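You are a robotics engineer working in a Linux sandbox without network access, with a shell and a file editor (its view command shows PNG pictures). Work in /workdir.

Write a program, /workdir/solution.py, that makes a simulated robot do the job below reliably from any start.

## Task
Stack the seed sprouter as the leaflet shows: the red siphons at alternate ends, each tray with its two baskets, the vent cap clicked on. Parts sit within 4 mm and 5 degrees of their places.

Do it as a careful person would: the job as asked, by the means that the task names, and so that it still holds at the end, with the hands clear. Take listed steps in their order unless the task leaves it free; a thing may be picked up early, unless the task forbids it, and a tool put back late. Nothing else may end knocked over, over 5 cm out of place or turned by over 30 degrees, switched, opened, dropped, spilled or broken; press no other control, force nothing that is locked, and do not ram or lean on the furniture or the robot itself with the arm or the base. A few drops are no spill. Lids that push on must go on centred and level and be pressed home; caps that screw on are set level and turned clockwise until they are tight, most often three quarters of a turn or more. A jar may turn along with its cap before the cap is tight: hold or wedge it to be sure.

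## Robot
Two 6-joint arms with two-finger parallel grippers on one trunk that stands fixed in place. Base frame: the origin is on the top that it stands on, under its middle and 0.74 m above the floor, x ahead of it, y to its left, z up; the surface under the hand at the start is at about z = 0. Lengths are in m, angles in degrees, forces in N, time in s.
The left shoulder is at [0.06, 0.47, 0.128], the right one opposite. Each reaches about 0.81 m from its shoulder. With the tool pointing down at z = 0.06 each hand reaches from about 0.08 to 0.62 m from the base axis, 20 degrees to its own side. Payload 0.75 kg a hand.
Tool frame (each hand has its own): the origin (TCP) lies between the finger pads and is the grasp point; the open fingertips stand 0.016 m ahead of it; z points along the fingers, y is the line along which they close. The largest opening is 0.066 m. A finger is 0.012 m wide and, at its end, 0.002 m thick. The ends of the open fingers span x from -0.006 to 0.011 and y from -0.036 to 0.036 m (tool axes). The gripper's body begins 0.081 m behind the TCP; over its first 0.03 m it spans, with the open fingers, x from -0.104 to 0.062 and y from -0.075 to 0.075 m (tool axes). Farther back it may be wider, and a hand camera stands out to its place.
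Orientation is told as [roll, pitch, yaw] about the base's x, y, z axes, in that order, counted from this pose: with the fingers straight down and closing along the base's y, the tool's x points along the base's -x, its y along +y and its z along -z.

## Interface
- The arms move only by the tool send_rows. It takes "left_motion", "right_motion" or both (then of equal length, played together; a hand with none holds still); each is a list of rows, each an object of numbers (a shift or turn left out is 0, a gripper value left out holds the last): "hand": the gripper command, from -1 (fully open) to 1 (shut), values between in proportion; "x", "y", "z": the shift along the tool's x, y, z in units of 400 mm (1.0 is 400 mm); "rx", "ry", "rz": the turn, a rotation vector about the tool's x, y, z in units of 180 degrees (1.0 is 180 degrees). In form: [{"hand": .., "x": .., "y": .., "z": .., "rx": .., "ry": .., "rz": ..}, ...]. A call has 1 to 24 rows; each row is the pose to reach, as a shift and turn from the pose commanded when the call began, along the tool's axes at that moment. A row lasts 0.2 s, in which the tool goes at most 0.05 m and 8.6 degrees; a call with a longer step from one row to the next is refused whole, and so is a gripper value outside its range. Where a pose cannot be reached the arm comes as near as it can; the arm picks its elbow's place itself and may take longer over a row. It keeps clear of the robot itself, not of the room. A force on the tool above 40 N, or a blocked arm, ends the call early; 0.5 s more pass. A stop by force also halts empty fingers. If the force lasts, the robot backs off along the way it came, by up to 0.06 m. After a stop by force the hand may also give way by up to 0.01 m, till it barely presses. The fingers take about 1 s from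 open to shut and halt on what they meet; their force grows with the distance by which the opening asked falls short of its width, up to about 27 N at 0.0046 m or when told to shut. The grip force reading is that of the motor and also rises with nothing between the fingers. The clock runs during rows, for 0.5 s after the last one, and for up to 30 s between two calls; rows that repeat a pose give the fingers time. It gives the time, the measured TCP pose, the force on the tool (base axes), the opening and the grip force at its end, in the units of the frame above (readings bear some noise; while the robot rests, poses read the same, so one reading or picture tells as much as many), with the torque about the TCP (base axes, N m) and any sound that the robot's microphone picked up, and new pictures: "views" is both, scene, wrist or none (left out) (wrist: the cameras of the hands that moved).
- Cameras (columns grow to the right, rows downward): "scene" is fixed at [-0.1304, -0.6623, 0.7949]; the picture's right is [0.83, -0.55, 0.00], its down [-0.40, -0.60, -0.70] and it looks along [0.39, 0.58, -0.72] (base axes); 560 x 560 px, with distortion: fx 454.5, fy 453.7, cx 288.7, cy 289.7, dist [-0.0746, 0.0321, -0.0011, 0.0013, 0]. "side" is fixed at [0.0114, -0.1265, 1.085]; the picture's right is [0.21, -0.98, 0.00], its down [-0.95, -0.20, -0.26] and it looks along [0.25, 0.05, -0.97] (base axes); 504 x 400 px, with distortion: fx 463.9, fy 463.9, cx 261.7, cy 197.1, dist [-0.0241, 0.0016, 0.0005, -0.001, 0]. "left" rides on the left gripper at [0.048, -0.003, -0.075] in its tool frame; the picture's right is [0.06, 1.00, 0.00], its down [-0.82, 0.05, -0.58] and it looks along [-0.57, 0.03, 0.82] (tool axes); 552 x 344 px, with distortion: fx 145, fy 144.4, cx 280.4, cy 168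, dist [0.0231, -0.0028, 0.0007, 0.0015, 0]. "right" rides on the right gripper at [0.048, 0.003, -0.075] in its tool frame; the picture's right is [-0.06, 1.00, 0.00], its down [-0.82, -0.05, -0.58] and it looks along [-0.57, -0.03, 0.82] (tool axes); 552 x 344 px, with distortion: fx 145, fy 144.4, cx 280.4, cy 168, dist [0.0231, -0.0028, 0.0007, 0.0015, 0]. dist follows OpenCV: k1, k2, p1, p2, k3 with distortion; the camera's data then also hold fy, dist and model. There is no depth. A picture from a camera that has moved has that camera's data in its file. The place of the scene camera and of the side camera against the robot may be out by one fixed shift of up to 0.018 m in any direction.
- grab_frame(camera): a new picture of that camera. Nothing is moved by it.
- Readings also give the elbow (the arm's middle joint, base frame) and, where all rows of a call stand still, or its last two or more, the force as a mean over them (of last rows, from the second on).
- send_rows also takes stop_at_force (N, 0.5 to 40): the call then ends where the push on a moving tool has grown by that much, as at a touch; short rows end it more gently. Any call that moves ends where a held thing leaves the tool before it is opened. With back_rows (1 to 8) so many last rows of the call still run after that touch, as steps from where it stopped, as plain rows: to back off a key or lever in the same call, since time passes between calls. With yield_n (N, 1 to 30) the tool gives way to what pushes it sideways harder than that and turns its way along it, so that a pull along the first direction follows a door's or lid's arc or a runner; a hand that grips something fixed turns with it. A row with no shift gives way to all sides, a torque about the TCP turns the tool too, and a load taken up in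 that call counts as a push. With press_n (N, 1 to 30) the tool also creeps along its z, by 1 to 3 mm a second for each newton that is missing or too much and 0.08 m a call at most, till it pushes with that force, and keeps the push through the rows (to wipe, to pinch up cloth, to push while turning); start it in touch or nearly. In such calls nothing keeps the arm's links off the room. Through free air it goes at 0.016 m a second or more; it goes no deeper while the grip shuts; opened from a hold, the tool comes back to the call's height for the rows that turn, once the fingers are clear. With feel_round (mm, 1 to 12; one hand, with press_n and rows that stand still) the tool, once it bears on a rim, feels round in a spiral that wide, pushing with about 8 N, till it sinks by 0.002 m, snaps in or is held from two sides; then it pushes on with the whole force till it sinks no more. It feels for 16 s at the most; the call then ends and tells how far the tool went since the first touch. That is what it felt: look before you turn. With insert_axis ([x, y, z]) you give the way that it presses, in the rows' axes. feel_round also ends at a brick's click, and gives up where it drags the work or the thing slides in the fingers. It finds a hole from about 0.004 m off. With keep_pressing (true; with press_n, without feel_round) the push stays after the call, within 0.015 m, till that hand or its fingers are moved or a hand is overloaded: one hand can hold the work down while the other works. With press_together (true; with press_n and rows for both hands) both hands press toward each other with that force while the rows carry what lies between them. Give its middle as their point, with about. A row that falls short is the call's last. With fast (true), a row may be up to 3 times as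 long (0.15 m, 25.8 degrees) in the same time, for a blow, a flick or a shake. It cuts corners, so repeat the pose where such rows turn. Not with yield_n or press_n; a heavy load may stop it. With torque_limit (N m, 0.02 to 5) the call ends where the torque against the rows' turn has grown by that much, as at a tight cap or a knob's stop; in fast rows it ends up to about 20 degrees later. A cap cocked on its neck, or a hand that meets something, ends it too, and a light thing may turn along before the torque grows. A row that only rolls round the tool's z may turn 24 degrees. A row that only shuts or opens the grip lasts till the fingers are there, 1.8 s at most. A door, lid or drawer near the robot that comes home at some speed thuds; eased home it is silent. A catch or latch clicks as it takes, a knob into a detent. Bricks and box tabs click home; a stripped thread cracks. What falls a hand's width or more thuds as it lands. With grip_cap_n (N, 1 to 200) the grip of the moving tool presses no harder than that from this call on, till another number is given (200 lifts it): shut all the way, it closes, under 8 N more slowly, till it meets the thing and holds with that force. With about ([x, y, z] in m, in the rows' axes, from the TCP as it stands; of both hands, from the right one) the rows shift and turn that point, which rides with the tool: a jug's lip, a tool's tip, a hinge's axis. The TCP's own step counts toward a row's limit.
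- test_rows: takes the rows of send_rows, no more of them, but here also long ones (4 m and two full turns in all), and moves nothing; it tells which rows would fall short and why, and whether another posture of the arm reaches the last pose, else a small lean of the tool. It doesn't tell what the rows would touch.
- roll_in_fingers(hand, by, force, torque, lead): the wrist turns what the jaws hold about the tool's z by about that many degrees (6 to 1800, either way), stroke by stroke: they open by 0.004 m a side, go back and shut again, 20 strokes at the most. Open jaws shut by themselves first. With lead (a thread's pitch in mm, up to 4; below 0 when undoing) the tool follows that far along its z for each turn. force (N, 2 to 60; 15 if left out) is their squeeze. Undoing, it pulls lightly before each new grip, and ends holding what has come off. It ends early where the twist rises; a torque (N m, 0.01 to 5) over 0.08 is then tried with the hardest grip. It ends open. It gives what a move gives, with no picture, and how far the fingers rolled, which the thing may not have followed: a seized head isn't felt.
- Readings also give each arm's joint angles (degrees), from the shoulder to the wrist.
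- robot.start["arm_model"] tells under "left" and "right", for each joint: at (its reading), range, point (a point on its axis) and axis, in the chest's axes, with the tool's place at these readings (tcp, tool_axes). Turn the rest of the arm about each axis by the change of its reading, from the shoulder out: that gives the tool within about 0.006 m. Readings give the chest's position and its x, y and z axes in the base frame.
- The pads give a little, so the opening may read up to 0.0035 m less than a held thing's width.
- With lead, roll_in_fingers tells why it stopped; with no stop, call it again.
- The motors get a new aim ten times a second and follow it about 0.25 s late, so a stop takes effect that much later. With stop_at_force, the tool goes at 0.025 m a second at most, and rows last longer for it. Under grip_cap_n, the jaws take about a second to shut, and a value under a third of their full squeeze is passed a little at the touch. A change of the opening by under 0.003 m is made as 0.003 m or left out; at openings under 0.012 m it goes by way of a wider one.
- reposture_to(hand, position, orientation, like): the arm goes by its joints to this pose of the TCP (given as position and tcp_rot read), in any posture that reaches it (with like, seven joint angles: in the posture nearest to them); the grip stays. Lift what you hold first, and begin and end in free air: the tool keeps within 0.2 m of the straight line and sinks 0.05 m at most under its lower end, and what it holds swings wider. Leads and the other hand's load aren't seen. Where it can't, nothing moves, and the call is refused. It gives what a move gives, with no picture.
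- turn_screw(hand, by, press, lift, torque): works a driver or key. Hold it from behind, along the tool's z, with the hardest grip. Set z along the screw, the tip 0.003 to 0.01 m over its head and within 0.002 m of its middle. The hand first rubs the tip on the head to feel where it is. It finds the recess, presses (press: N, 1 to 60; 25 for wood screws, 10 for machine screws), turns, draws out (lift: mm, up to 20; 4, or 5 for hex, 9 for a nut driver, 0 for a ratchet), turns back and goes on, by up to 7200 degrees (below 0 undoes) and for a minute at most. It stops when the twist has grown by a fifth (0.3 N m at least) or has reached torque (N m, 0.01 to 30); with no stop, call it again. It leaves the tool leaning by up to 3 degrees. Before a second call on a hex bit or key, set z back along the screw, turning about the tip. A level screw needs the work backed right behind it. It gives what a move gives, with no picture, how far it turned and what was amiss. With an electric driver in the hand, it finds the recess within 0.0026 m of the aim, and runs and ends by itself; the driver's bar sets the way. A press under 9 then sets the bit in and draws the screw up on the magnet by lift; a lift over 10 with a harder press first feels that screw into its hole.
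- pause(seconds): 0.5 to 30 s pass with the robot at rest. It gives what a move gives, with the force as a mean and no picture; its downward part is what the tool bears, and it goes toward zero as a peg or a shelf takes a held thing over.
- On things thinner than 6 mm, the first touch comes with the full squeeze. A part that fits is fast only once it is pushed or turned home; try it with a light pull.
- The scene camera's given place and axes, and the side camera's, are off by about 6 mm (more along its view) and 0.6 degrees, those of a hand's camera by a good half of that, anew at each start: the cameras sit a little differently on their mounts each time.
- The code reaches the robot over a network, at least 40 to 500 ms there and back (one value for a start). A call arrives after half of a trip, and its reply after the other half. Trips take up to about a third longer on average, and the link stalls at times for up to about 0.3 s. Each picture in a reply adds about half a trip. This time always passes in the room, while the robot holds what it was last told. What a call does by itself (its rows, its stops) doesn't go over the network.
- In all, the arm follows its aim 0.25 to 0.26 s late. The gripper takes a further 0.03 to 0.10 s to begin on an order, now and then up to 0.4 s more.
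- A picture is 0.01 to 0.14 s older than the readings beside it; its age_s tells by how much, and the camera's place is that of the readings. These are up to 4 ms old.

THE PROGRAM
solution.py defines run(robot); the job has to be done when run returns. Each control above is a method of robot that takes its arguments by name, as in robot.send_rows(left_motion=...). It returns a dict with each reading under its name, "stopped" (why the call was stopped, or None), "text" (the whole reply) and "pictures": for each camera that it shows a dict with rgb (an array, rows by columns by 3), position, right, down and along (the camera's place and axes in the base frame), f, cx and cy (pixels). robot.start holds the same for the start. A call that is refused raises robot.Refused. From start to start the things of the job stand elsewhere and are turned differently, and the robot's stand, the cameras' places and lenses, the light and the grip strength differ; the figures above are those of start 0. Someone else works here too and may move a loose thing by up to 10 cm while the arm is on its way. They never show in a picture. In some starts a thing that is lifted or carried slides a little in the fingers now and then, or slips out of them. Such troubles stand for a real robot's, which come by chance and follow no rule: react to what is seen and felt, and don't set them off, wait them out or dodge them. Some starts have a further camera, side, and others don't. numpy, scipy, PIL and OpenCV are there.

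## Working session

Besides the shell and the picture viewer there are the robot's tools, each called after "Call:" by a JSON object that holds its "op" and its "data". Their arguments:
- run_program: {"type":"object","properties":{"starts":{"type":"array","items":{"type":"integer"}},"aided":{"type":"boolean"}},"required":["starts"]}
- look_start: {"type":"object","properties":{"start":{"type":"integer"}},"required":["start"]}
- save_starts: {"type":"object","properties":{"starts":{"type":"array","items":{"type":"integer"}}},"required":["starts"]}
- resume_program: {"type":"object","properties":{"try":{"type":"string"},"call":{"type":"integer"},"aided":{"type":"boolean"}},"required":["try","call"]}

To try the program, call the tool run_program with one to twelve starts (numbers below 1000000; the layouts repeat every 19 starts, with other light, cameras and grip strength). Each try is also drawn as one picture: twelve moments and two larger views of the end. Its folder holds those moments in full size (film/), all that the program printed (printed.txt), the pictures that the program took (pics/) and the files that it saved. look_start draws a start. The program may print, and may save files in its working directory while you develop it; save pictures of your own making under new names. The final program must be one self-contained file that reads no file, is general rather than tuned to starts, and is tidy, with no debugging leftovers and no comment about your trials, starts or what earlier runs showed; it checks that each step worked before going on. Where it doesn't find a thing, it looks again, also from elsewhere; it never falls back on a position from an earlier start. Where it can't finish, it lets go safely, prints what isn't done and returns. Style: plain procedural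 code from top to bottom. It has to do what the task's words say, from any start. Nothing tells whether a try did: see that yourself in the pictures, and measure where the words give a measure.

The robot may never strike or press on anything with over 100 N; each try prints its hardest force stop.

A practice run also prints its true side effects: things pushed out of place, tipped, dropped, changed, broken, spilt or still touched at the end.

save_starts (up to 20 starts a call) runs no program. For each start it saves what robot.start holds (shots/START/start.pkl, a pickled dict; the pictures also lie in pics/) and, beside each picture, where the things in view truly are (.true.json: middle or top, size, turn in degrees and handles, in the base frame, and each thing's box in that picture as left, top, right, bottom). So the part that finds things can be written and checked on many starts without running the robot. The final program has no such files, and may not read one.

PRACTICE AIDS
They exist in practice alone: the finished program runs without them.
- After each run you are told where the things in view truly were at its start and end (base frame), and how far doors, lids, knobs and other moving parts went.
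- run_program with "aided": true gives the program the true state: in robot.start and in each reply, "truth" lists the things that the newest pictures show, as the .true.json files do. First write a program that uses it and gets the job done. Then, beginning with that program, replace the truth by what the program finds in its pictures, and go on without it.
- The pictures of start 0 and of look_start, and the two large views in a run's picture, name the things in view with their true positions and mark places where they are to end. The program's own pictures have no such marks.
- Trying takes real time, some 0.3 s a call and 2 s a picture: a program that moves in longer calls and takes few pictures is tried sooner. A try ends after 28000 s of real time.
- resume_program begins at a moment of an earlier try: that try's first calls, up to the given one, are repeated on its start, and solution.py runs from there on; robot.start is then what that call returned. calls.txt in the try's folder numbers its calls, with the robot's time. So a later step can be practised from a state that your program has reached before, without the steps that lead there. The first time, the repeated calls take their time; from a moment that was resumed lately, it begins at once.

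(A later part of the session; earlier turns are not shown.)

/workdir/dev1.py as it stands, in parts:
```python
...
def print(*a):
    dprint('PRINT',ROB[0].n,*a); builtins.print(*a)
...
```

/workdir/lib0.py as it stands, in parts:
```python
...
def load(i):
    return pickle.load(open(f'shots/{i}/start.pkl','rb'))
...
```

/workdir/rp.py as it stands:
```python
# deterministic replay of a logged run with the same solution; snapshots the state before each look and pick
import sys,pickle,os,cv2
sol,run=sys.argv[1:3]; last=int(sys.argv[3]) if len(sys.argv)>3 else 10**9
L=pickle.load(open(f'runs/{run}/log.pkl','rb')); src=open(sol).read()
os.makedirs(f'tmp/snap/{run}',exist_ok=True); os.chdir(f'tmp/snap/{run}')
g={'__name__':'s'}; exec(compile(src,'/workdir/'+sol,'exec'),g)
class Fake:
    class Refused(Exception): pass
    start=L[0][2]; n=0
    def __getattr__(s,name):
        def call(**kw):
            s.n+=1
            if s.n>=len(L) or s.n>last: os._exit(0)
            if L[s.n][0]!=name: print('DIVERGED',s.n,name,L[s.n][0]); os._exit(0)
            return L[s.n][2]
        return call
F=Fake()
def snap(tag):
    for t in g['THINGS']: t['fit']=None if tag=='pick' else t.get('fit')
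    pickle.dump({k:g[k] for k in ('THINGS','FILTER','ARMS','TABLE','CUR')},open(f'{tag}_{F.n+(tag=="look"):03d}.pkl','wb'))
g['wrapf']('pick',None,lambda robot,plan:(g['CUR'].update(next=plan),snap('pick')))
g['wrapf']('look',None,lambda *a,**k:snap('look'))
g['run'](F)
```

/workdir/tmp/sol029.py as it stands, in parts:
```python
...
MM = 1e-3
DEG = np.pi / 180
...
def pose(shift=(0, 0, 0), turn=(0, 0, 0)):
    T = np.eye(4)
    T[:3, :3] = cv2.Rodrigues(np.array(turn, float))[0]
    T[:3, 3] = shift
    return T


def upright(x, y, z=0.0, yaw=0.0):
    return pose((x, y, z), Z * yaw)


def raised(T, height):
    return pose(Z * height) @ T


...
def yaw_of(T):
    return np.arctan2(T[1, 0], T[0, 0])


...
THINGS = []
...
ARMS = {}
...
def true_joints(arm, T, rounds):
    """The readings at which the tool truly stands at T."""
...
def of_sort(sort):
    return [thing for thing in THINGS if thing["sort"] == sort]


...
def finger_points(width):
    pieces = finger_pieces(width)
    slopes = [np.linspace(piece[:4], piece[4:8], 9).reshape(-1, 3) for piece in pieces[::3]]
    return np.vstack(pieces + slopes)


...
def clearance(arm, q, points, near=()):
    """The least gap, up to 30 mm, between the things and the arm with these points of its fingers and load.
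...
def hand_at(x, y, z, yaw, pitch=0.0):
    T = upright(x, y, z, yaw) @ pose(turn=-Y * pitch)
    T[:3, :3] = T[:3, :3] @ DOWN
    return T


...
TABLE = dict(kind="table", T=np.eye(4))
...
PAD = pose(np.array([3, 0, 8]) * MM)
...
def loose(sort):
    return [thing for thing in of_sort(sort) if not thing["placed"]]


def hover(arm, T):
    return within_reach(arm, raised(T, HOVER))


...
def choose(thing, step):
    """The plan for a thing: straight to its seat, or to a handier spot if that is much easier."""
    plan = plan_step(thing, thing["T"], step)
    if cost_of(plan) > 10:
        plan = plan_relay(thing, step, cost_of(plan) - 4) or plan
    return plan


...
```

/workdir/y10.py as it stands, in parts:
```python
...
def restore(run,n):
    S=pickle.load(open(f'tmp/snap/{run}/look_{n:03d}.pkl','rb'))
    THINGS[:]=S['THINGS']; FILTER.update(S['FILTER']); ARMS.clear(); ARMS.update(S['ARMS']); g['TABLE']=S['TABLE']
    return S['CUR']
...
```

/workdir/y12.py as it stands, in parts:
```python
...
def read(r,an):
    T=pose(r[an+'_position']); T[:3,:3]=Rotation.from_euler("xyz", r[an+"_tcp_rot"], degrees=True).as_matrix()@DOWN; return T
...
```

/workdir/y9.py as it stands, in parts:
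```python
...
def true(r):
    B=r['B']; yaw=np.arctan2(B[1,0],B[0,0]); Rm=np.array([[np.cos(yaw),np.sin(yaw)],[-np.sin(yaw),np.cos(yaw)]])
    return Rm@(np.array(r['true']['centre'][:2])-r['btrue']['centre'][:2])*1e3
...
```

```bash
cd /workdir; for s in 88 89 90 91; do echo == $s; grep -h "SURVEY\|PICK \(siphon\|vent\|green\)\|PRINT\|FOUND\|CRASH\|!!\|DONE.*False\|detour" runs/029_start$s/dbg.txt | cut -c1-150; done
```

```text
== 88
SURVEY [('orange basket', 11, 0), ('green basket', 5, 0), ('siphon', 15, 0), ('orange basket', 10, 0), ('siphon', 14, 0), ('siphon', 14, 0), ('purple 
PRINT 71 there is no way to the green basket; trying again
   FOUND green basket [('basket', [0.649, 0.076], 91)]
PICK green basket (basket)  [0.527, 0.276, 0.0] left 90 0 cost 3.0 call 73 t 215.0
PICK green basket (basket)  [0.649, 0.077, 0.0] left 90 48 cost 14.6 call 101 t 266.3
PICK siphon (siphon)  [0.317, 0.131, 0.0] left 0 -16 cost 3.9 call 136 t 320.6
PRINT 151 the siphon has slipped; trying again
   FOUND siphon [('siphon', [0.321, 0.145], 6)]
PICK siphon (siphon)  [0.321, 0.145, 0.0] left 0 -16 cost 3.9 call 156 t 382.6
   FOUND siphon [('lying siphon', [0.32, 0.144], 5)]
PRINT 160 the siphon is not where it was; trying again
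PICK siphon (siphon)  [0.215, 0.044, -0.0] right 0 0 cost 1.4 call 162 t 419.4
   detour 29
PRINT 240 the stack is not where it was; trying again
  DONE orange basket False
PICK siphon (siphon)  [0.207, -0.058, 0.0] left 0 0 cost 1.3 call 315 t 720.7
PICK siphon (lying siphon) RIGHT [0.319, 0.144, -0.0] left 0 -40 cost 9.3 call 425 t 931.6
   detour 17
  DONE siphon False
PICK siphon (siphon)  [0.319, 0.144, 0.0] left 0 32 cost 6.6 call 450 t 981.5
PRINT 465 the siphon has slipped; trying again
   FOUND siphon [('siphon', [0.334, 0.133], -30)]
PICK siphon (siphon)  [0.334, 0.133, 0.0] left 0 32 cost 6.6 call 470 t 1025.4
   FOUND siphon [('lying siphon', [0.334, 0.133], -30)]
PRINT 473 the siphon is not where it was; trying again
PICK siphon (lying siphon)  [0.334, 0.133, 0.0] left 180 -24 cost 5.3 call 475 t 1040.7
  DONE siphon False
PICK siphon (lying siphon) RIGHT [0.31, 0.24, 0.0] left 0 -40 cost 6.6 call 505 t 1099.0
  DONE siphon False
PICK siphon (siphon)  [0.31, 0.24, 0.0] left 0 -24 cost 4.5 call 530 t 1145.1
PICK vent cap (cap)  [0.141, -0.099, -0.0] right 0 16 cost 1.2 call 595 t 1269.4
PRINT 607 the vent cap has slipped; trying again
   FOUND vent cap [('cap', [0.145, -0.103], 0)]
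PICK vent cap (cap)  [0.145, -0.104, -0.0] right 0 16 cost 1.2 call 611 t 1296.3
   !! call 637 send_rows ['heard: snap']
PRINT 653 The sprouter is stacked.
== 89
SURVEY [('orange basket', 14, 0), ('orange basket', 13, 1), ('green basket', 5, 0), ('green basket', 6, 0), ('lid', 12, 0), ('siphon', 9, 0), ('siphon
  DONE orange basket False
PICK green basket (basket)  [0.529, 0.313, -0.0] left 90 0 cost 3.1 call 108 t 267.8
PICK green basket (basket)  [0.542, 0.158, -0.0] left 90 -8 cost 0.3 call 135 t 324.2
PICK siphon (siphon)  [0.106, 0.031, -0.0] right 0 16 cost 3.0 call 164 t 380.0
PRINT 179 the siphon has slipped; trying again
   FOUND siphon [('siphon', [0.093, 0.047], 133)]
PICK siphon (siphon)  [0.093, 0.047, 0.0] left 0 8 cost 3.3 call 185 t 452.2
   FOUND siphon [('lying siphon', [0.092, 0.048], 138)]
PRINT 188 the siphon is not where it was; trying again
PICK siphon (siphon)  [0.102, 0.089, -0.0] right 0 0 cost 1.5 call 190 t 482.3
PICK siphon (siphon)  [0.214, 0.189, 0.0] left 0 0 cost 1.4 call 309 t 739.1
PICK siphon (lying siphon)  [0.092, 0.047, -0.0] left 180 -32 cost 7.3 call 451 t 1048.7
   detour None
PRINT 466 the left arm has no free way; trying again
  DONE siphon False
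PICK siphon (lying siphon)  [0.1, 0.059, 0.0] right 180 -32 cost 6.8 call 478 t 1109.6
   detour None
PRINT 479 the left arm has no free way; trying again
PICK siphon (lying siphon)  [0.1, 0.059, 0.0] left 0 32 cost 12.0 call 481 t 1124.4
   FOUND siphon [('lying siphon', [0.101, 0.058], 136)]
PRINT 485 the siphon is not where it was; trying again
PICK siphon (lying siphon)  [0.101, 0.058, -0.0] left 180 -32 cost 6.2 call 487 t 1158.8
   detour 20
  DONE siphon False
PICK siphon (lying siphon) RIGHT [0.131, 0.179, 0.0] left 0 -40 cost 6.5 call 511 t 1213.0
  DONE siphon False
PICK siphon (siphon)  [0.13, 0.179, 0.0] left 0 16 cost 3.1 call 534 t 1264.4
PRINT 547 the siphon has slipped; trying again
   FOUND siphon [('siphon', [0.135, 0.184], 0)]
PICK siphon (siphon)  [0.136, 0.184, 0.0] left 0 16 cost 3.1 call 551 t 1296.7
PICK vent cap (cap)  [0.171, -0.072, -0.0] left 0 8 cost 0.9 call 615 t 1423.6
PRINT 640 the vent cap has slipped; trying again
   FOUND vent cap [('cap', [0.193, -0.037], -114)]
PICK vent cap (cap)  [0.195, -0.031, 0.0] left 0 -8 cost 0.9 call 646 t 1493.0
   detour 37
   FOUND vent cap [('upturned cap', [0.196, -0.03], 0)]
PRINT 651 the vent cap is not where it was; trying again
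PICK vent cap (upturned cap) RIGHT [0.196, -0.03, -0.0] right 0 -40 cost 8.0 call 653 t 1519.8
   detour 38
  DONE vent cap False
PICK vent cap (lying cap)  [0.196, -0.028, 0.0] right 180 -16 cost 1.1 call 691 t 1601.0
   detour 36
  DONE vent cap False
PICK vent cap (lying cap) RIGHT [0.161, -0.178, 0.0] right 0 -40 cost 7.2 call 720 t 1661.5
  DONE vent cap False
PICK vent cap (cap)  [0.162, -0.177, 0.0] right 0 24 cost 2.2 call 753 t 1725.6
   !! call 786 send_rows ['heard: snap']
PRINT 850 The sprouter is stacked.
== 90
SURVEY [('orange basket', 14, 0), ('green basket', 13, 0), ('green basket', 8, 0), ('orange basket', 14, 0), ('siphon', 8, 0), ('siphon', 10, 0), ('si
PICK green basket (basket)  [0.421, 0.11, 0.0] left 90 0 cost 2.9 call 72 t 172.0
PICK green basket (basket)  [0.481, 0.231, 0.0] left 90 32 cost 5.3 call 99 t 224.1
PICK siphon (siphon)  [0.172, -0.078, 0.0] right 0 0 cost 1.7 call 152 t 311.8
PRINT 167 the siphon has slipped; trying again
   FOUND siphon [('siphon', [0.172, -0.079], 0)]
PICK siphon (siphon)  [0.172, -0.079, -0.0] right 0 0 cost 1.7 call 171 t 375.1
PICK siphon (siphon)  [0.138, -0.038, -0.0] right 0 8 cost 1.9 call 281 t 614.8
PICK siphon (siphon)  [0.163, -0.173, 0.0] right 0 -8 cost 1.9 call 385 t 817.4
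   detour 27
PRINT 401 the siphon has slipped; trying again
   detour 15
   detour 15
   FOUND siphon [('siphon', [0.16, -0.193], -99)]
PICK siphon (siphon)  [0.159, -0.195, 0.0] right 0 0 cost 1.4 call 406 t 866.0
   FOUND siphon [('lying siphon', [0.16, -0.192], -102)]
PRINT 410 the siphon is not where it was; trying again
PICK siphon (lying siphon)  [0.16, -0.192, 0.0] right 180 8 cost 0.7 call 412 t 882.5
   detour 18
  DONE siphon False
PICK siphon (lying siphon) RIGHT [0.191, -0.299, 0.0] right 0 -40 cost 6.9 call 444 t 943.4
  DONE siphon False
PICK siphon (siphon)  [0.192, -0.299, 0.0] right 0 0 cost 1.5 call 473 t 1000.6
PICK vent cap (cap)  [0.076, -0.221, -0.0] right 0 0 cost 0.1 call 527 t 1114.4
PRINT 541 the vent cap has slipped; trying again
   FOUND vent cap [('cap', [0.076, -0.19], -1)]
PICK vent cap (cap)  [0.076, -0.19, -0.0] right 0 0 cost 0.1 call 545 t 1146.9
   !! call 574 send_rows ['heard: snap']
PRINT 619 The sprouter is stacked.
== 91
SURVEY [('green basket', 4, 0), ('orange basket', 13, 0), ('orange basket', 12, 0), ('green basket', 6, 0), ('siphon', 9, 0), ('siphon', 9, 0), ('siph
PICK green basket (basket)  [0.476, 0.374, 0.0] left 90 0 cost 3.1 call 67 t 166.5
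PICK green basket (basket)  [0.558, 0.186, -0.0] left 90 -8 cost 0.6 call 92 t 214.9
PICK siphon (siphon)  [0.162, 0.085, 0.0] right 0 0 cost 1.8 call 120 t 268.8
PRINT 136 the siphon has slipped; trying again
   FOUND siphon [('siphon', [0.162, 0.074], 0)]
PICK siphon (siphon)  [0.162, 0.074, 0.0] right 0 0 cost 1.6 call 142 t 341.1
PICK siphon (siphon)  [0.115, 0.098, 0.0] left 0 0 cost 1.3 call 256 t 589.0
PICK siphon (siphon)  [0.168, 0.006, 0.0] right 0 0 cost 1.4 call 362 t 805.9
PRINT 375 the siphon has slipped; trying again
   FOUND siphon [('siphon', [0.161, 0.005], 0)]
PICK siphon (siphon)  [0.161, 0.005, -0.0] right 0 0 cost 1.4 call 381 t 849.4
PICK vent cap (cap)  [0.149, -0.079, -0.0] right 0 -8 cost 0.6 call 441 t 978.7
PRINT 454 the vent cap has slipped; trying again
   FOUND vent cap [('cap', [0.181, -0.085], 1)]
PICK vent cap (cap)  [0.181, -0.085, -0.0] right 0 -8 cost 0.6 call 458 t 1010.9
   detour 19
   detour 25
   !! call 480 send_rows ['heard: snap']
PRINT 517 The sprouter is stacked.
```

```bash
cd /workdir; export OMP_NUM_THREADS=1; grep -n "look 2[2-6][0-9]\|PRINT 240\|PICK orange\|PICK tray\|DONE\|PLACE" runs/029_start88/dbg.txt | sed -n '8,40p' | cut -c1-220; python rp.py tmp/sol029.py 029_start88 245 | tail -3
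```

```text
88:  PLACE on tray call 177
98:  DONE siphon True
99:PICK tray (tray)  [0.143, -0.241, 0.0] right 90 0 cost 0.0 call 196 t 492.2
106:  PLACE on tray call 208
113:   look 220 thing 0.97/0.33 base 0.00/0.03 rel[ -1.4  -0.1  -0.6 | -0.2  -0.2   0.1]  TRUE [0.336, -0.014] yaw 91.0 tilt 0 z [0.088, 0.134]
114:   look 224 thing 1.00/0.28 base 1.00/0.12 rel[ -1.0   0.4  -0.9 | -0.9   0.1   0.1]  TRUE [0.336, -0.014] yaw 91.0 tilt 0 z [0.088, 0.134]
116:  DONE tray True
117:PICK orange basket (basket)  [0.467, -0.093, -0.0] right 90 0 cost 3.9 call 224 t 552.3
118:   look 227 thing 1.00/0.79 base -   TRUE [0.468, -0.082] yaw 83.0 tilt 0 z [0.0, 0.03]
119:   look 229 thing 1.00/0.67 base -   TRUE [0.468, -0.082] yaw 83.0 tilt 0 z [0.0, 0.03]
122:   look 233 thing 1.00/0.56 base -   TRUE [0.468, -0.083] yaw 83.0 tilt 0 z [0.001, 0.031]
123:   look 235 thing 1.00/0.57 base -  d[ -0.1  -0.1   0.2 |  0.2  -0.0  -0.0] TRUE [0.468, -0.083] yaw 83.0 tilt 0 z [0.056, 0.086]
124:  PLACE on tray call 235
126:   look 239 thing 0.92/0.55 base 0.34/0.19 rel[  0.4  -0.2  60.7 | -0.2  -0.3   0.2] SLID[  0.4  -1.2   0.5 | -0.4  -0.2   0.3] TRUE [0.338, -0.07] yaw -88.0 tilt 1 z [0.157, 0.188]
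127:   look 240 thing 0.93/0.54 base 0.39/0.22 rel[  0.6   0.1  60.9 | -0.3  -0.1   0.2] d[ -0.0   0.0   0.0 | -0.0   0.1  -0.0] TRUE [0.338, -0.07] yaw -88.0 tilt 1 z [0.157, 0.188]
128:PRINT 240 the stack is not where it was; trying again
129:  PLACE on table call 241
130:   look 243 thing 1.00/0.55 base - rel[  0.2  -0.4  62.0 | -0.5   0.1  -0.0] d[ -0.3   0.5   0.5 | -0.3   0.0  -0.0] TRUE [0.192, -0.233] yaw -178.0 tilt 1 z [0.062, 0.092]
132:   look 245 thing 1.00/0.55 base - rel[ -0.4  -0.4   7.7 | -0.5   0.1   0.1] d[ -0.0   0.2   0.2 | -0.2   0.1   0.0] TRUE [0.193, -0.233] yaw -178.0 tilt 0 z [0.007, 0.038]
135:   look 248 thing 1.00/0.55 base - rel[ -1.0  -2.8   0.3 | -0.4   0.1   0.0] d[ -0.0   0.1   0.1 | -0.1   0.1  -0.0] TRUE [0.194, -0.23] yaw -178.0 tilt 0 z [0.0, 0.03]
136:  DONE orange basket False
137:PICK orange basket (basket)  [0.191, -0.237, 0.0] right 90 8 cost 7.8 call 250 t 608.2
138:   look 253 thing 1.00/0.84 base -   TRUE [0.194, -0.23] yaw -178.0 tilt 0 z [0.0, 0.03]
139:   look 255 thing 1.00/0.71 base -   TRUE [0.194, -0.23] yaw -178.0 tilt 0 z [0.0, 0.03]
142:   look 262 thing 1.00/0.56 base -   TRUE [0.193, -0.23] yaw -178.0 tilt 0 z [0.0, 0.03]
143:   look 264 thing 1.00/0.57 base -  d[ -0.2   0.0   0.2 | -0.1   0.0   0.0] TRUE [0.193, -0.231] yaw -178.0 tilt 0 z [0.059, 0.09]
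144:  PLACE on tray call 264
145:   look 267 thing 1.00/0.58 base 0.96/0.33 rel[ -0.3   0.9  59.6 |  0.3   0.0  -0.2] d[  0.0   0.0  -0.2 |  0.3   0.0  -0.1] TRUE [0.337, -0.071] yaw 91.0 tilt 0 z [0.156, 0.186]
147:   look 269 thing 1.00/0.57 base 0.94/0.31 rel[ -0.5   0.3  41.8 |  0.4   0.1  -0.2] d[ -0.0  -0.0  -0.2 |  0.1   0.1  -0.1] TRUE [0.338, -0.071] yaw 91.0 tilt 0 z [0.138, 0.168]
157:  DONE orange basket True
158:PICK orange basket (basket)  [0.526, 0.029, -0.0] left 90 -24 cost 3.7 call 282 t 657.3
166:  PLACE on tray call 297
179:  DONE orange basket True
```

View /workdir/runs/029_start88/ov_240.jpg

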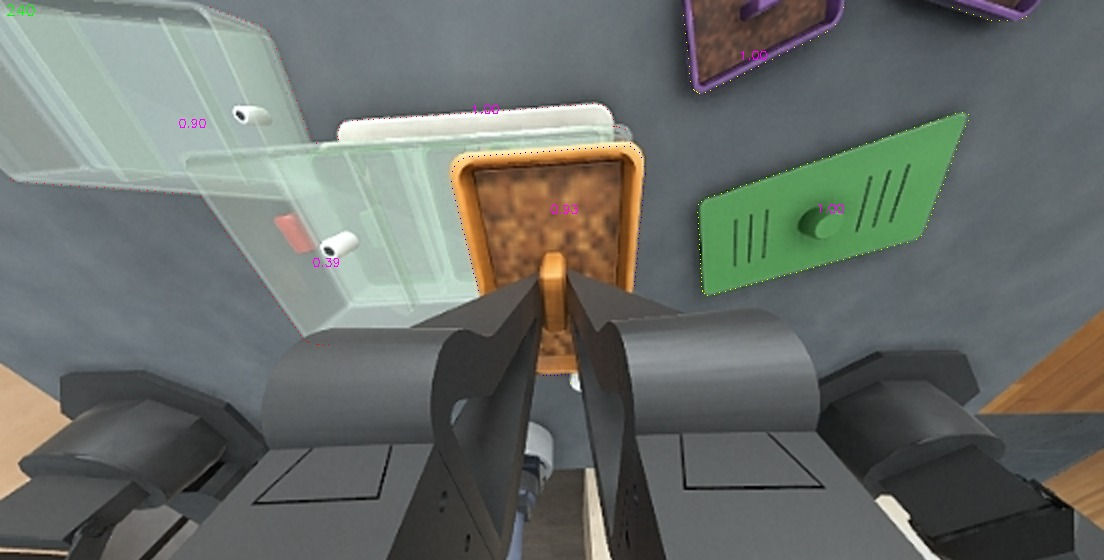

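```bash
cd /workdir; export OMP_NUM_THREADS=1; ls tmp/snap/029_start88 | grep -v ov_ | head -20; cat > z6.py <<'E'
from y10 import *
import time
restore('029_start88',76)
for t in THINGS: print(t['sort'] or t['kind'],(t['T'][:3,3]*1e3).round(),round(yaw_of(t['T'])/DEG))
th=max(loose('green basket'),key=lambda t:t['T'][0,3]); T0=th['T']
for dx in (-10,-5,0,5,10,20):
    row=[]
    for dy in (-20,-10,0,10):
        th['T']=pose((dx*MM,dy*MM,0))@T0
        p=choose(th,2)
        row.append('%14s'%(p and '%s%d/%d %.0f%s'%(p['key'][0][0],p['key'][1],round(p['key'][2]/DEG),p['cost'],'T'*(p['base'] is TABLE))))
    print(dx,*row,flush=True)
E
python z6.py
```

```text
dbg.txt
look_042.pkl
look_046.pkl
look_048.pkl
look_051.pkl
look_053.pkl
look_055.pkl
look_057.pkl
look_064.pkl
look_067.pkl
look_071.pkl
look_073.pkl
look_077.pkl
look_079.pkl
look_083.pkl
look_085.pkl
look_088.pkl
look_090.pkl
look_098.pkl
look_101.pklTraceback (most recent call last):
  File "/workdir/z6.py", line 3, in <module>
    restore('029_start88',76)
    ~~~~~~~^^^^^^^^^^^^^^^^^^
  File "/workdir/y10.py", line 8, in restore
    S=pickle.load(open(f'tmp/snap/{run}/look_{n:03d}.pkl','rb'))
                  ~~~~^^^^^^^^^^^^^^^^^^^^^^^^^^^^^^^^^^^^^^^^^
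FileNotFoundError: [Errno 2] No such file or directory: 'tmp/snap/029_start88/look_076.pkl'
```

```bash
cd /workdir; export OMP_NUM_THREADS=1; sed -i 's/,76)/,77)/' z6.py; python z6.py; python - <<'E'
from y10 import *
restore('029_start88',71)
for t in of_sort('green basket'): print((t['T'][:3,3]*1e3).round(),round(yaw_of(t['T'])/DEG))
E
```

```text
orange basket [526.  28.   0.] 3
green basket [527. 276.   0.] 126
siphon [316. 130.   0.] 3
orange basket [466. -93.  -0.] 82
siphon [214.  43.  -0.] 1
siphon [207. -58.   0.] 0
purple basket [ 435. -202.    0.] 20
purple basket [ 455. -321.    0.] 166
leaflet [ 626. -292.    0.] -91
tray [403. 186.  -0.] -96
dish [336. -22.  -0.] -89
vent cap [ 140. -100.   -0.] 0
tray [335. -22.  47.] -89
lid [ 309. -291.   -0.] 106
tray [ 143. -241.   -0.] -120
foot [0. 0. 0.] 0
pole [0. 0. 0.] 0
turret [ 60. 470.   0.] 0
turret [  60. -470.    0.] 0
green basket [649.  76.  -0.] 91
-10     l90/-48 16      l90/48 16      l90/40 10       l90/40 9
-5           None      l90/48 16     l90/-40 11     l90/-40 10
0           None           None      l90/48 15      l90/40 10
Still running in the background as job /tmp/bash_jobs.1000/28b1f2b628ab (pid 13406).
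```

```bash
cd /workdir; kill -- -$(cat /tmp/bash_jobs.1000/28b1f2b628ab/pid); export OMP_NUM_THREADS=1; cat > z7.py <<'E'
from y10 import *
L=pickle.load(open('runs/029_start88/log.pkl','rb'))
print(L[0][2]['arm_model']['left']['range'])
restore('029_start88',77)
th=max(loose('green basket'),key=lambda t:t['T'][0,3]); th['T']=pose((0,-10*MM,0))@th['T']
arm=ARMS['left']; print(arm['lengths'])
for spin,op in ((90,26),(0,38)):
  for pitch in (24,32,40,48,56,-24,-32,-40,-48,-56):
    for turn in (0,180):
        grip=hand_at(0,0,23*MM,spin*DEG,pitch*DEG)@inv(PAD); T=th['T']@upright(0,0,0,turn*DEG)@grip
        if T[:2,2]@(T[:2,3]-arm['shoulder'][:2])<0: continue
        out=[]
        for tool in (raised(T,22*MM),T,hover(arm,T)):
            q=true_joints(arm,tool,3)
            out.append('%s gap %.0f'%((q/DEG).round().astype(int).tolist(),clearance(arm,q,finger_points(op*MM),[th])*1e3))
        print(spin,pitch,turn,*out[1:])
E
python z7.py
```

```text
[[-175.0, 175.0], [-104.0, 70.0], [0.0, 0.0], [2.0, 178.0], [-175.0, 175.0], [-105.0, 126.0], [-175.0, 175.0]]
(np.float64(0.30584435584133307), np.float64(0.3000066165937012), np.float64(0.19970913849896804))
90 24 180 [-39, 82, 0, 19, 78, -42] gap 30 [-39, 67, 18, 19, 76, -43] gap 30
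90 32 180 [-41, 83, 0, 25, 72, -45] gap 30 [-41, 67, 21, 25, 68, -47] gap 30
90 40 180 [-42, 85, 0, 32, 66, -49] gap 25 [-42, 68, 22, 33, 61, -52] gap 30
90 48 180 [-44, 73, 27, 46, 49, -65] gap 13 [-44, 71, 21, 42, 56, -58] gap 30
90 56 180 [-45, 71, 37, 62, 43, -81] gap 3 [-45, 66, 34, 56, 47, -72] gap 30
90 -24 0 [-39, 83, 0, 19, 78, 138] gap 30 [-40, 67, 18, 19, 76, 137] gap 30
90 -32 0 [-41, 84, 0, 25, 72, 135] gap 30 [-41, 67, 21, 26, 68, 133] gap 30
90 -40 0 [-42, 79, 13, 34, 60, 127] gap 16 [-43, 69, 21, 33, 61, 128] gap 30
90 -48 0 [-44, 72, 30, 47, 48, 113] gap 1 [-44, 69, 25, 43, 54, 120] gap 30
90 -56 0 [-45, 70, 38, 63, 43, 97] gap -10 [-45, 66, 36, 57, 47, 106] gap 29
0 24 180 [-29, 83, 0, -17, 84, 58] gap 29 [-29, 67, 18, -18, 82, 59] gap 30
0 32 180 [-27, 84, 0, -25, 80, 61] gap 30 [-27, 68, 19, -25, 77, 63] gap 30
0 40 180 [-25, 85, 0, -33, 76, 65] gap 30 [-25, 70, 18, -33, 74, 67] gap 30
0 48 180 [-23, 87, 0, -41, 73, 69] gap 27 [-23, 70, 21, -42, 70, 73] gap 30
0 56 180 [-22, 89, 0, -50, 71, 74] gap 15 [-22, 72, 22, -52, 68, 79] gap 30
0 -24 0 [-28, 83, 0, -18, 84, -121] gap 30 [-29, 65, 22, -18, 80, -120] gap 30
0 -32 0 [-27, 84, 0, -25, 80, -118] gap 30 [-27, 67, 22, -26, 76, -116] gap 30
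0 -40 0 [-25, 85, 0, -33, 76, -115] gap 30 [-25, 69, 21, -34, 73, -112] gap 30
0 -48 0 [-23, 87, 0, -42, 73, -110] gap 10 [-23, 72, 18, -42, 71, -108] gap 30
0 -56 0 [-22, 89, 0, -50, 71, -105] gap -10 [-22, 75, 18, -51, 69, -102] gap 30
```

```bash
cd /workdir; export OMP_NUM_THREADS=1; ls shots | head -3; ls shots/0 shots/0/pics | head -20; python - <<'E'
import json,glob,numpy as np
rows=[]
for s in range(39):
    seen={}
    for f in glob.glob(f'shots/{s}/pics/*.true.json'):
        d=json.load(open(f)); d=d if isinstance(d,list) else d.get('things',d)
        for t in d:
            c=t.get('centre') or t.get('middle')
            if 'leaflet' in t['name']: continue
            seen[tuple(c)]=t
    for c,t in seen.items():
        r=min(np.hypot(c[0]-0.06,c[1]-y) for y in (0.47,-0.47))
        rows.append((round(float(r),3),s,s%19,t['name'],c[:2],t.get('yaw')))
for r in sorted(rows,reverse=True)[:24]: print(r)
print()
for r in sorted(rows)[:10]: print(r)
E
```

```text
0
1
10
shots/0:
pics
start.pkl

shots/0/pics:
000_left.json
000_left.png
000_left.true.json
000_right.json
000_right.png
000_right.true.json
000_scene.json
000_scene.png
000_scene.true.json
000_side.json
000_side.png
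000_side.true.json
(0.702, 24, 5, 'orange seed basket', (0.587, 0.006), 167.0)
(0.702, 5, 5, 'orange seed basket', (0.587, 0.006), 167.0)
(0.701, 31, 12, 'green seed basket', (0.648, 0.089), -88.0)
(0.701, 12, 12, 'green seed basket', (0.648, 0.089), -88.0)
(0.685, 28, 9, 'green seed basket', (0.612, 0.064), 146.0)
(0.685, 9, 9, 'green seed basket', (0.612, 0.064), 146.0)
(0.677, 27, 8, 'orange seed basket', (0.59, 0.048), 132.0)
(0.677, 8, 8, 'orange seed basket', (0.59, 0.048), 132.0)
(0.665, 25, 6, 'green seed basket', (0.658, 0.178), 117.0)
(0.665, 6, 6, 'green seed basket', (0.658, 0.178), 117.0)
(0.64, 25, 6, 'orange seed basket', (0.531, 0.036), 11.0)
(0.64, 6, 6, 'orange seed basket', (0.531, 0.036), 11.0)
(0.635, 31, 12, 'orange seed basket', (0.526, 0.039), 4.0)
(0.635, 12, 12, 'orange seed basket', (0.526, 0.039), 4.0)
(0.623, 22, 3, 'orange seed basket', (0.505, 0.034), -2.0)
(0.623, 3, 3, 'orange seed basket', (0.505, 0.034), -2.0)
(0.621, 23, 4, 'green seed basket', (0.578, 0.128), -135.0)
(0.621, 4, 4, 'green seed basket', (0.578, 0.128), -135.0)
(0.619, 24, 5, 'green seed basket', (0.594, 0.156), -94.0)
(0.619, 5, 5, 'green seed basket', (0.594, 0.156), -94.0)
(0.615, 26, 7, 'orange seed basket', (0.522, 0.064), -39.0)
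(0.615, 7, 7, 'orange seed basket', (0.522, 0.064), -39.0)
(0.613, 34, 15, 'orange seed basket', (0.457, 0.003), -20.0)
(0.613, 20, 1, 'orange seed basket', (0.532, 0.079), 38.0)

(0.167, 0, 0, 'sprouter tray', (0.07, -0.303), 175.0)
(0.167, 19, 0, 'sprouter tray', (0.07, -0.303), 175.0)
(0.167, 38, 0, 'sprouter tray', (0.07, -0.303), 175.0)
(0.208, 11, 11, 'green seed basket', (0.264, 0.427), 52.0)
(0.208, 30, 11, 'green seed basket', (0.264, 0.427), 52.0)
(0.213, 11, 11, 'sprouter tray', (0.028, -0.259), -171.0)
(0.213, 30, 11, 'sprouter tray', (0.028, -0.259), -171.0)
(0.217, 14, 14, 'sprouter tray', (0.203, -0.307), -83.0)
(0.217, 33, 14, 'sprouter tray', (0.203, -0.307), -83.0)
(0.226, 10, 10, 'sprouter tray', (0.138, 0.258), -20.0)
```

```bash
cd /workdir; export OMP_NUM_THREADS=1; ls *.py | tr '\n' ' '; cat > lay.py <<'E'
import json,glob,numpy as np,pickle
def layouts():
    out=[]
    for s in range(19):
        seen={}
        for k in (s,s+19):
            for f in glob.glob(f'shots/{k}/pics/*.true.json'):
                d=json.load(open(f)); d=d if isinstance(d,list) else d.get('things',d)
                for t in d: seen[tuple(t['centre'])]=t
        out.append(sorted(((t['name'],c[0],c[1],t['yaw']) for c,t in seen.items()),key=lambda r:(r[0],-r[2])))
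    return out
if __name__=='__main__':
    import cv2
    SZ={'sprouter dish':(200,116,(230,230,230)),'sprouter tray':(176,92,(200,220,160)),'sprouter lid':(178,92,(40,140,40)),'green seed basket':(55,83,(60,220,60)),'orange seed basket':(55,83,(0,140,255)),'purple seed basket':(55,83,(200,60,160)),'siphon cap':(19,19,(0,0,255)),'vent cap':(32,32,(255,255,255)),'sprouter leaflet':(420,193,(120,120,120))}
    ims=[]
    for k,L in enumerate(layouts()):
        im=np.full((260,340,3),40,np.uint8); f=lambda x,y:(int(170-y*270),int(225-x*270))
        for y in (.47,-.47): cv2.circle(im,f(.06,y),189,(70,70,70)); cv2.circle(im,f(.06,y),27,(90,90,90),-1)
        cv2.circle(im,f(0,0),15,(90,90,90),-1)
        for n,x,y,yaw in L:
            l,w,c=SZ[n]; a=np.radians(yaw); R=np.array([[np.cos(a),-np.sin(a)],[np.sin(a),np.cos(a)]])
            cv2.polylines(im,[np.array([f(*(R@(sx*l/2e3,sy*w/2e3)+(x,y))) for sx,sy in((1,1),(1,-1),(-1,-1),(-1,1))])],True,c)
        cv2.putText(im,f'{k} n={len(L)}',(3,14),0,0.5,(0,255,0)); ims.append(im)
    ims.append(ims[0]*0)
    cv2.imwrite('tmp/lay.png',np.vstack([np.hstack(ims[i:i+5]) for i in range(0,20,5)]))
E
python lay.py
```

```text
a5.py ba.py ba2.py ba3.py base0.py dev1.py dev2.py dev3.py dev4.py dev5.py dev6.py dev7.py dev8.py devlib.py devq.py dump.py ed.py ex1.py ex2.py ex3.py ex4.py ex5.py ex6.py ex7.py ex8.py g1.py g2.py g3.py g4.py g5.py g6.py k1.py kin0.py lib0.py m1.py m2.py mont.py plot0.py rp.py solution.py t1.py t10.py t2.py t3.py t4.py t5.py t6.py t7.py t8.py t9.py t9b.py u1.py u2.py u3.py u4.py u5.py u6.py u7.py u8.py v1.py v2.py v3.py v4.py v5.py v6.py v7.py v8.py v9.py vis0.py w1.py w10.py w11.py w2.py w3.py w4.py w5.py w6.py w7.py w8.py w9.py x1.py x2.py x3.py x4.py x5.py y1.py y10.py y11.py y12.py y13.py y14.py y2.py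 y3.py y4.py y5.py y6.py y7.py y8.py y9.py z1.py z2.py z3.py z4.py z5.py z6.py z7.py 
```

View /workdir/tmp/lay.png

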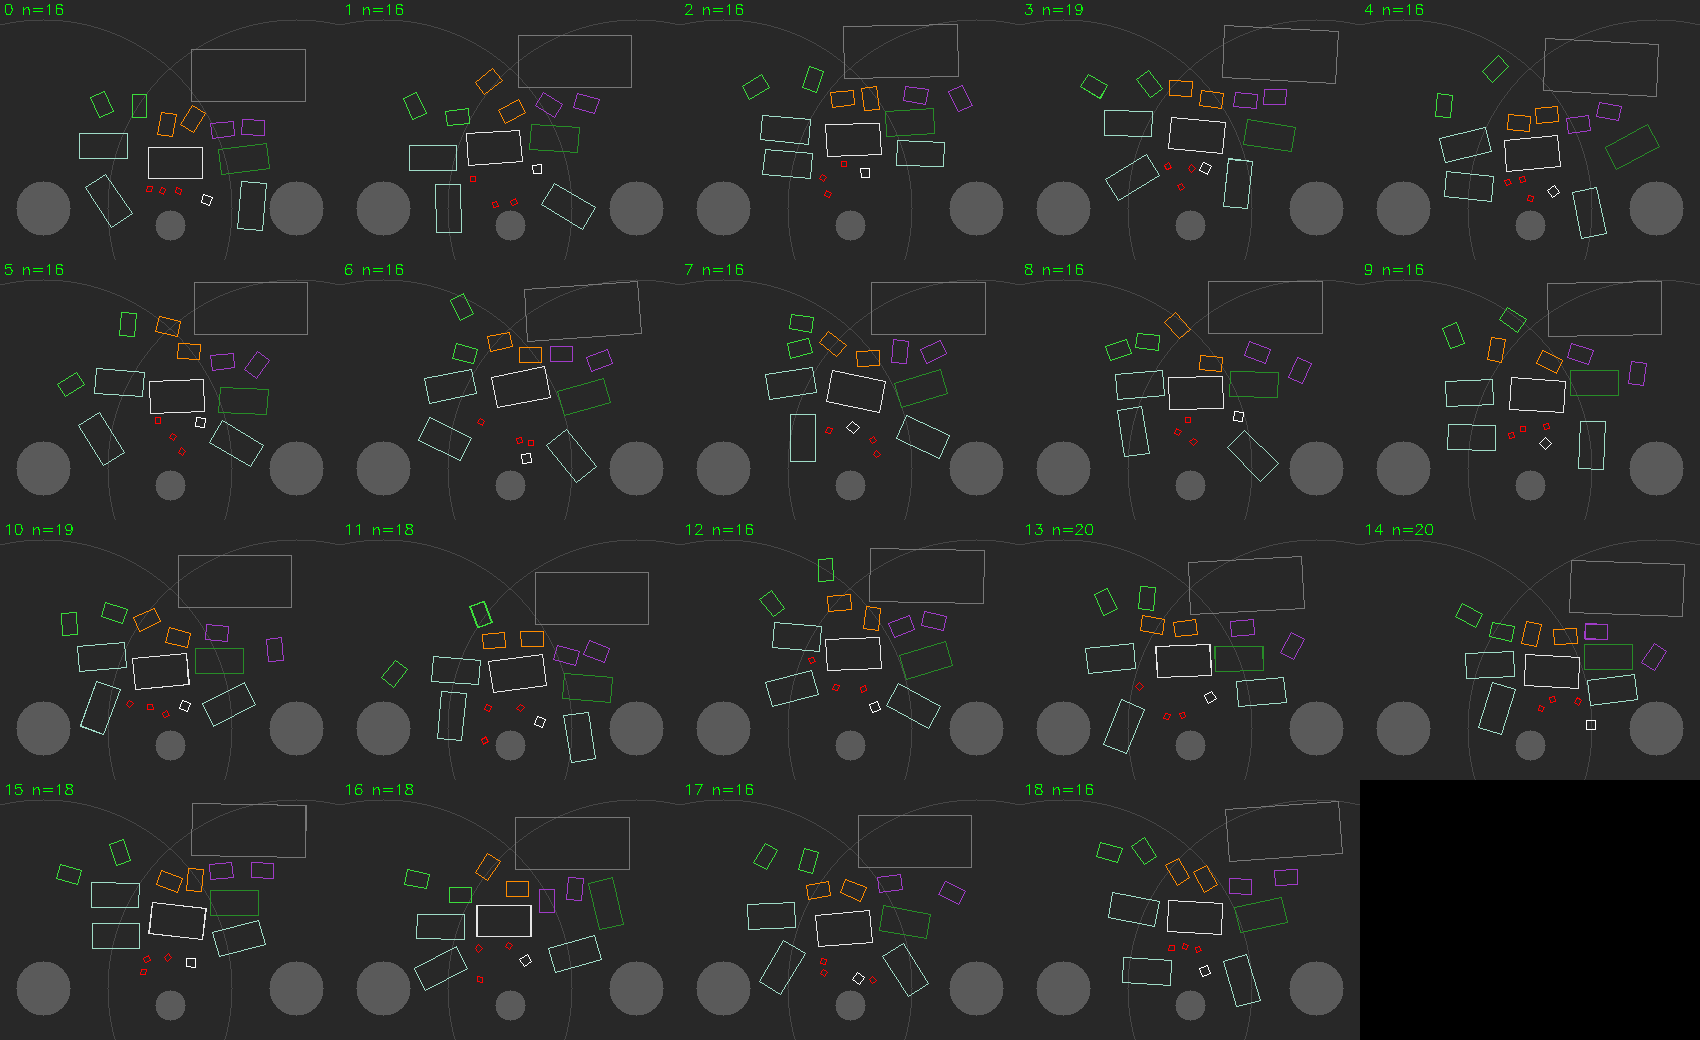

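```bash
cd /workdir; export OMP_NUM_THREADS=1; cat > sim.py <<'E'
# offline: the planner and the sequence on synthetic layouts, with a perfect arm and no vision
import sys,pickle,glob,time,numpy as np
from lay import layouts
src=''.join(open(f).read() for f in sorted(glob.glob('src/p*.py')))
NAMES={'sprouter dish':'dish','sprouter tray':'tray','sprouter lid':'lid','green seed basket':'green basket','orange seed basket':'orange basket','purple seed basket':'purple basket','siphon cap':'siphon','vent cap':'vent cap','sprouter leaflet':'leaflet'}
LAY=[]
for L in layouts():
    K=[]
    for r in L:
        if not any(r[0]==k[0] and np.hypot(r[1]-k[1],r[2]-k[2])<0.01 for k in K): K.append(r)
    assert len(K)==16; LAY.append(K)
START=pickle.load(open('shots/0/start.pkl','rb'))
def make(seed,g):
    rng=np.random.default_rng(seed); DEG=np.pi/180
    def anchor(L): return np.mean([r[1:3] for r in L],0)
    while True:
        A=LAY[rng.integers(19)]; things=[]
        order=sorted(range(16),key=lambda i:('leaflet' not in A[i][0],'dish' not in A[i][0],'tray' not in A[i][0],'lid' not in A[i][0],rng.random()))
        for i in order:
            sort=NAMES[A[i][0]]; kind='leaflet' if sort=='leaflet' else g['SORTS'][sort][0]
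            for _ in range(200):
                B=A if kind=='leaflet' else LAY[rng.integers(19)]
                xy=np.array(B[i][1:3])-anchor(B)+anchor(A)+rng.normal(0,0.012,2)
                yaw=rng.uniform(0,360) if kind=='basket' else B[i][3]+rng.normal(0,2 if kind in('dish','leaflet') else 6)+180*rng.integers(2)*(kind=='tray')
                t=g['new_thing'](kind,g['upright'](*xy,0,yaw*DEG),None if kind=='leaflet' else sort)
                pts=g['apply'](t['T'],g['load_points'](t,np.eye(4))); pts=pts[pts[:,2]<0.01]; pts[:,2]=0.003
                if kind=='leaflet' or all(g['gap_to'](o,pts)>0.008 for o in things) and np.hypot(*pts[:,:2].T).min()>0.07 and min(np.hypot(pts[:,0]-.06,abs(pts[:,1])-.47))>0.108: things.append(t); break
            else: break
        if len(things)==16: return things
def trial(seed,verbose=False):
    g={'__name__':'s'}; exec(compile(src,'sol','exec'),g); log=[]; DEG=np.pi/180
    class Robot:
        class Refused(Exception): pass
        start=START
        def pause(s,**k): return None
    R=Robot()
    for name in('left','right'): g['ARMS'][name]=g['make_arm'](START,name)
    rng=np.random.default_rng(seed+10**6); C=g['FILTER']['cov']; x=rng.multivariate_normal(np.zeros(len(C)),C)*0.7
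    for node in g['FILTER']['nodes']: node['T']=g['pose'](*x[node['at']].reshape(2,3))
    things=make(seed,g)
    for t in things:
        if t['sort']: g['add_node'](t,t['T'],g['spread'](1,1,1,1))
        t['fit']=None
    g['THINGS'].extend(things+[g['new_thing']('foot',np.eye(4)),g['new_thing']('pole',np.eye(4))]+[g['new_thing']('turret',g['upright'](*a['shoulder'][:2])) for a in g['ARMS'].values()])
    far=max(min(np.hypot(t['T'][0,3]-.06,abs(t['T'][1,3])-.47),9) for t in things if t['sort'])
    for a in g['ARMS'].values(): a.update(q=g['rest_joints'](a),synced=True,resting=True)
    def follow(robot,arm,path,*a,**k): arm['q']=path[-1]
    def set_grip(robot,arm,w):
        arm['width']=w or (arm['plan']['thickness'] if arm['plan'] else 0)
        if w==0 and arm['plan'] and 'GRIPPED' in HOOK: HOOK['GRIPPED'](g,arm)
    lost=[]
    def lose(t): lost.append(t); raise KeyError('lost '+t['sort']+str(t['T'][:2,3].round(3))+' yaw %d'%(g['yaw_of'](t['T'])/DEG))
    g.update(follow=follow,set_grip=set_grip,look=lambda robot,arm,**k:dict(arm=arm,q=arm['q']),take_readings=lambda *a:0,survey=lambda r:0,lose=lose,
             press_home=lambda robot,arm:arm.update(snapped=True),print=lambda *a:log.append(' '.join(map(str,a))),make_arm=lambda s,n:g['ARMS'][n],is_seated=lambda p:True)
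    picks=[]; pk=g['pick']
    def pick(robot,plan):
        t=plan['thing']; picks.append((round(float(plan['cost']),1),t['sort'],t['T'][:2,3].round(3).tolist(),round(g['yaw_of'](t['T'])/DEG),plan['key'][0][0],plan['key'][1],round(plan['key'][2]/DEG),'T'*(plan['base'] is g['TABLE']))); pk(robot,plan)
        if verbose: print('  ',picks[-1],flush=True)
    g['pick']=pick
    t0=time.time()
    try: g['run'](R)
    except KeyError as e: log.append('FAIL '+str(e))
    print(seed,'far %.3f'%far,'%.0fs'%(time.time()-t0),'picks',len(picks),'worst',max(picks) if picks else None,[l for l in log if 'is stacked' not in l],flush=True)
    return g
HOOK={}
if __name__=='__main__':
    for seed in range(int(sys.argv[1]),int(sys.argv[2])): trial(seed,len(sys.argv)>3)
E
timeout 550 python sim.py 0 60 > tmp/s0.txt & timeout 550 python sim.py 60 120 > tmp/s1.txt; wait; cat tmp/s0.txt tmp/s1.txt | cut -c1-230
```

```text
0 far 0.593 92s picks 14 worst (8.1, 'purple basket', [0.443, -0.303], -18, 'r', 0, 24, '') []
60 far 0.629 95s picks 14 worst (6.7, 'purple basket', [0.496, -0.209], -10, 'r', 0, -8, '') []
61 far 0.645 143s picks 16 worst (8.6, 'green basket', [0.619, 0.148], -9, 'l', 0, 24, '') []
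```

```bash
cd /workdir; export OMP_NUM_THREADS=1; ps aux --sort=-%cpu | head -5 | cut -c1-150; timeout 200 python -m cProfile -s cumtime sim.py 0 1 | head -50 | cut -c1-150
```

```text
USER       PID %CPU %MEM    VSZ   RSS TTY      STAT START   TIME COMMAND
root      1981  0.5  0.0      0     0 ?        I    Dec27   5:34 [kdamond.0]
root         1  0.4  0.3  68036 14844 ?        S<Ll Dec27   5:14 /process_api --firecracker-init --addr 0.0.0.0:2024 --max-ws-buffer-size 32768 --bloc
root     13514  0.0  0.0      0     0 ?        I    11:25   0:00 [kworker/1:1-mm_percpu_wq]
0 far 0.593 107s picks 14 worst (8.1, 'purple basket', [0.443, -0.303], -18, 'r', 0, 24, '') []
         44609147 function calls (44582328 primitive calls) in 108.216 seconds

   Ordered by: cumulative time

   ncalls  tottime  percall  cumtime  percall filename:lineno(function)
    511/1    0.008    0.000  108.217  108.217 {built-in method builtins.exec}
        1    0.001    0.001  108.217  108.217 sim.py:1(<module>)
        1    0.001    0.001  108.047  108.047 sim.py:30(trial)
        1    0.000    0.000  107.167  107.167 sol:1878(run)
       96    0.001    0.000  100.777    1.050 sol:1310(plan_step)
       96    0.073    0.001  100.768    1.050 sol:1260(best_plan)
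     2361    0.136    0.000  100.510    0.043 sol:1242(best_turn)
    15001    0.203    0.000   99.511    0.007 sol:1227(stance_cost)
   143319    1.408    0.000   79.186    0.001 sol:332(true_joints)
       22    0.001    0.000   73.066    3.321 sol:1353(assign)
    17472    1.095    0.000   65.596    0.004 sol:1002(within_reach)
    15029    0.027    0.000   64.417    0.004 sol:1214(hover)
        1    0.000    0.000   58.002   58.002 sol:1813(stack_up)
       14    0.000    0.000   58.001    4.143 sol:1796(do_step)
   315607   16.678    0.000   52.148    0.000 sol:306(chain)
        1    0.000    0.000   48.905   48.905 sol:1782(clear_the_way)
  3257219   11.547    0.000   45.810    0.000 sol:26(pose)
       28    0.000    0.000   27.712    0.990 sol:1345(choose)
   289006    9.558    0.000   25.902    0.000 sol:319(model_joints)
  3257219   22.742    0.000   22.742    0.000 {Rodrigues}
    19705    0.639    0.000   20.484    0.001 sol:982(clearance)
    25381    0.049    0.000   15.364    0.001 sol:342(joints_for)
  3405041    7.120    0.000   10.184    0.000 _twodim_base_impl.py:176(eye)
   133960    0.337    0.000    9.033    0.000 sol:978(gap_to)
   292034    3.063    0.000    6.457    0.000 _linalg.py:557(inv)
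    59115    3.732    0.000    5.587    0.000 sol:970(things_near)
   133960    2.493    0.000    4.822    0.000 sol:141(distance)
       47    0.000    0.000    4.768    0.101 sol:1086(way_to)
       51    0.035    0.001    4.712    0.092 sol:1019(route)
   579670    1.078    0.000    4.675    0.000 fromnumeric.py:2241(clip)
       41    0.000    0.000    4.553    0.111 sol:1091(move_freely)
       34    0.000    0.000    4.501    0.132 sol:1066(travel)
       14    0.001    0.000    3.906    0.279 sol:1691(place)
   654345    3.878    0.000    3.878    0.000 {method 'reduce' of 'numpy.ufunc' objects}
   581424    0.505    0.000    3.600    0.000 fromnumeric.py:51(_wrapfunc)
   451637    1.702    0.000    3.083    0.000 _linalg.py:2623(norm)
   579670    0.951    0.000    2.928    0.000 {method 'clip' of 'numpy.generic' objects}
   197223    0.134    0.000    2.784    0.000 {method 'max' of 'numpy.ndarray' objects}
   197242    0.086    0.000    2.650    0.000 _methods.py:41(_amax)
  3771888    2.567    0.000    2.567    0.000 {built-in method numpy.array}
       14    0.000    0.000    2.221    0.159 sim.py:56(pick)
       14    0.001    0.000    2.220    0.159 sol:1548(pick)
  3405720    2.150    0.000    2.150    0.000 {built-in method numpy.zeros}
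   579670    1.977    0.000    1.977    0.000 _methods.py:98(_clip)
```

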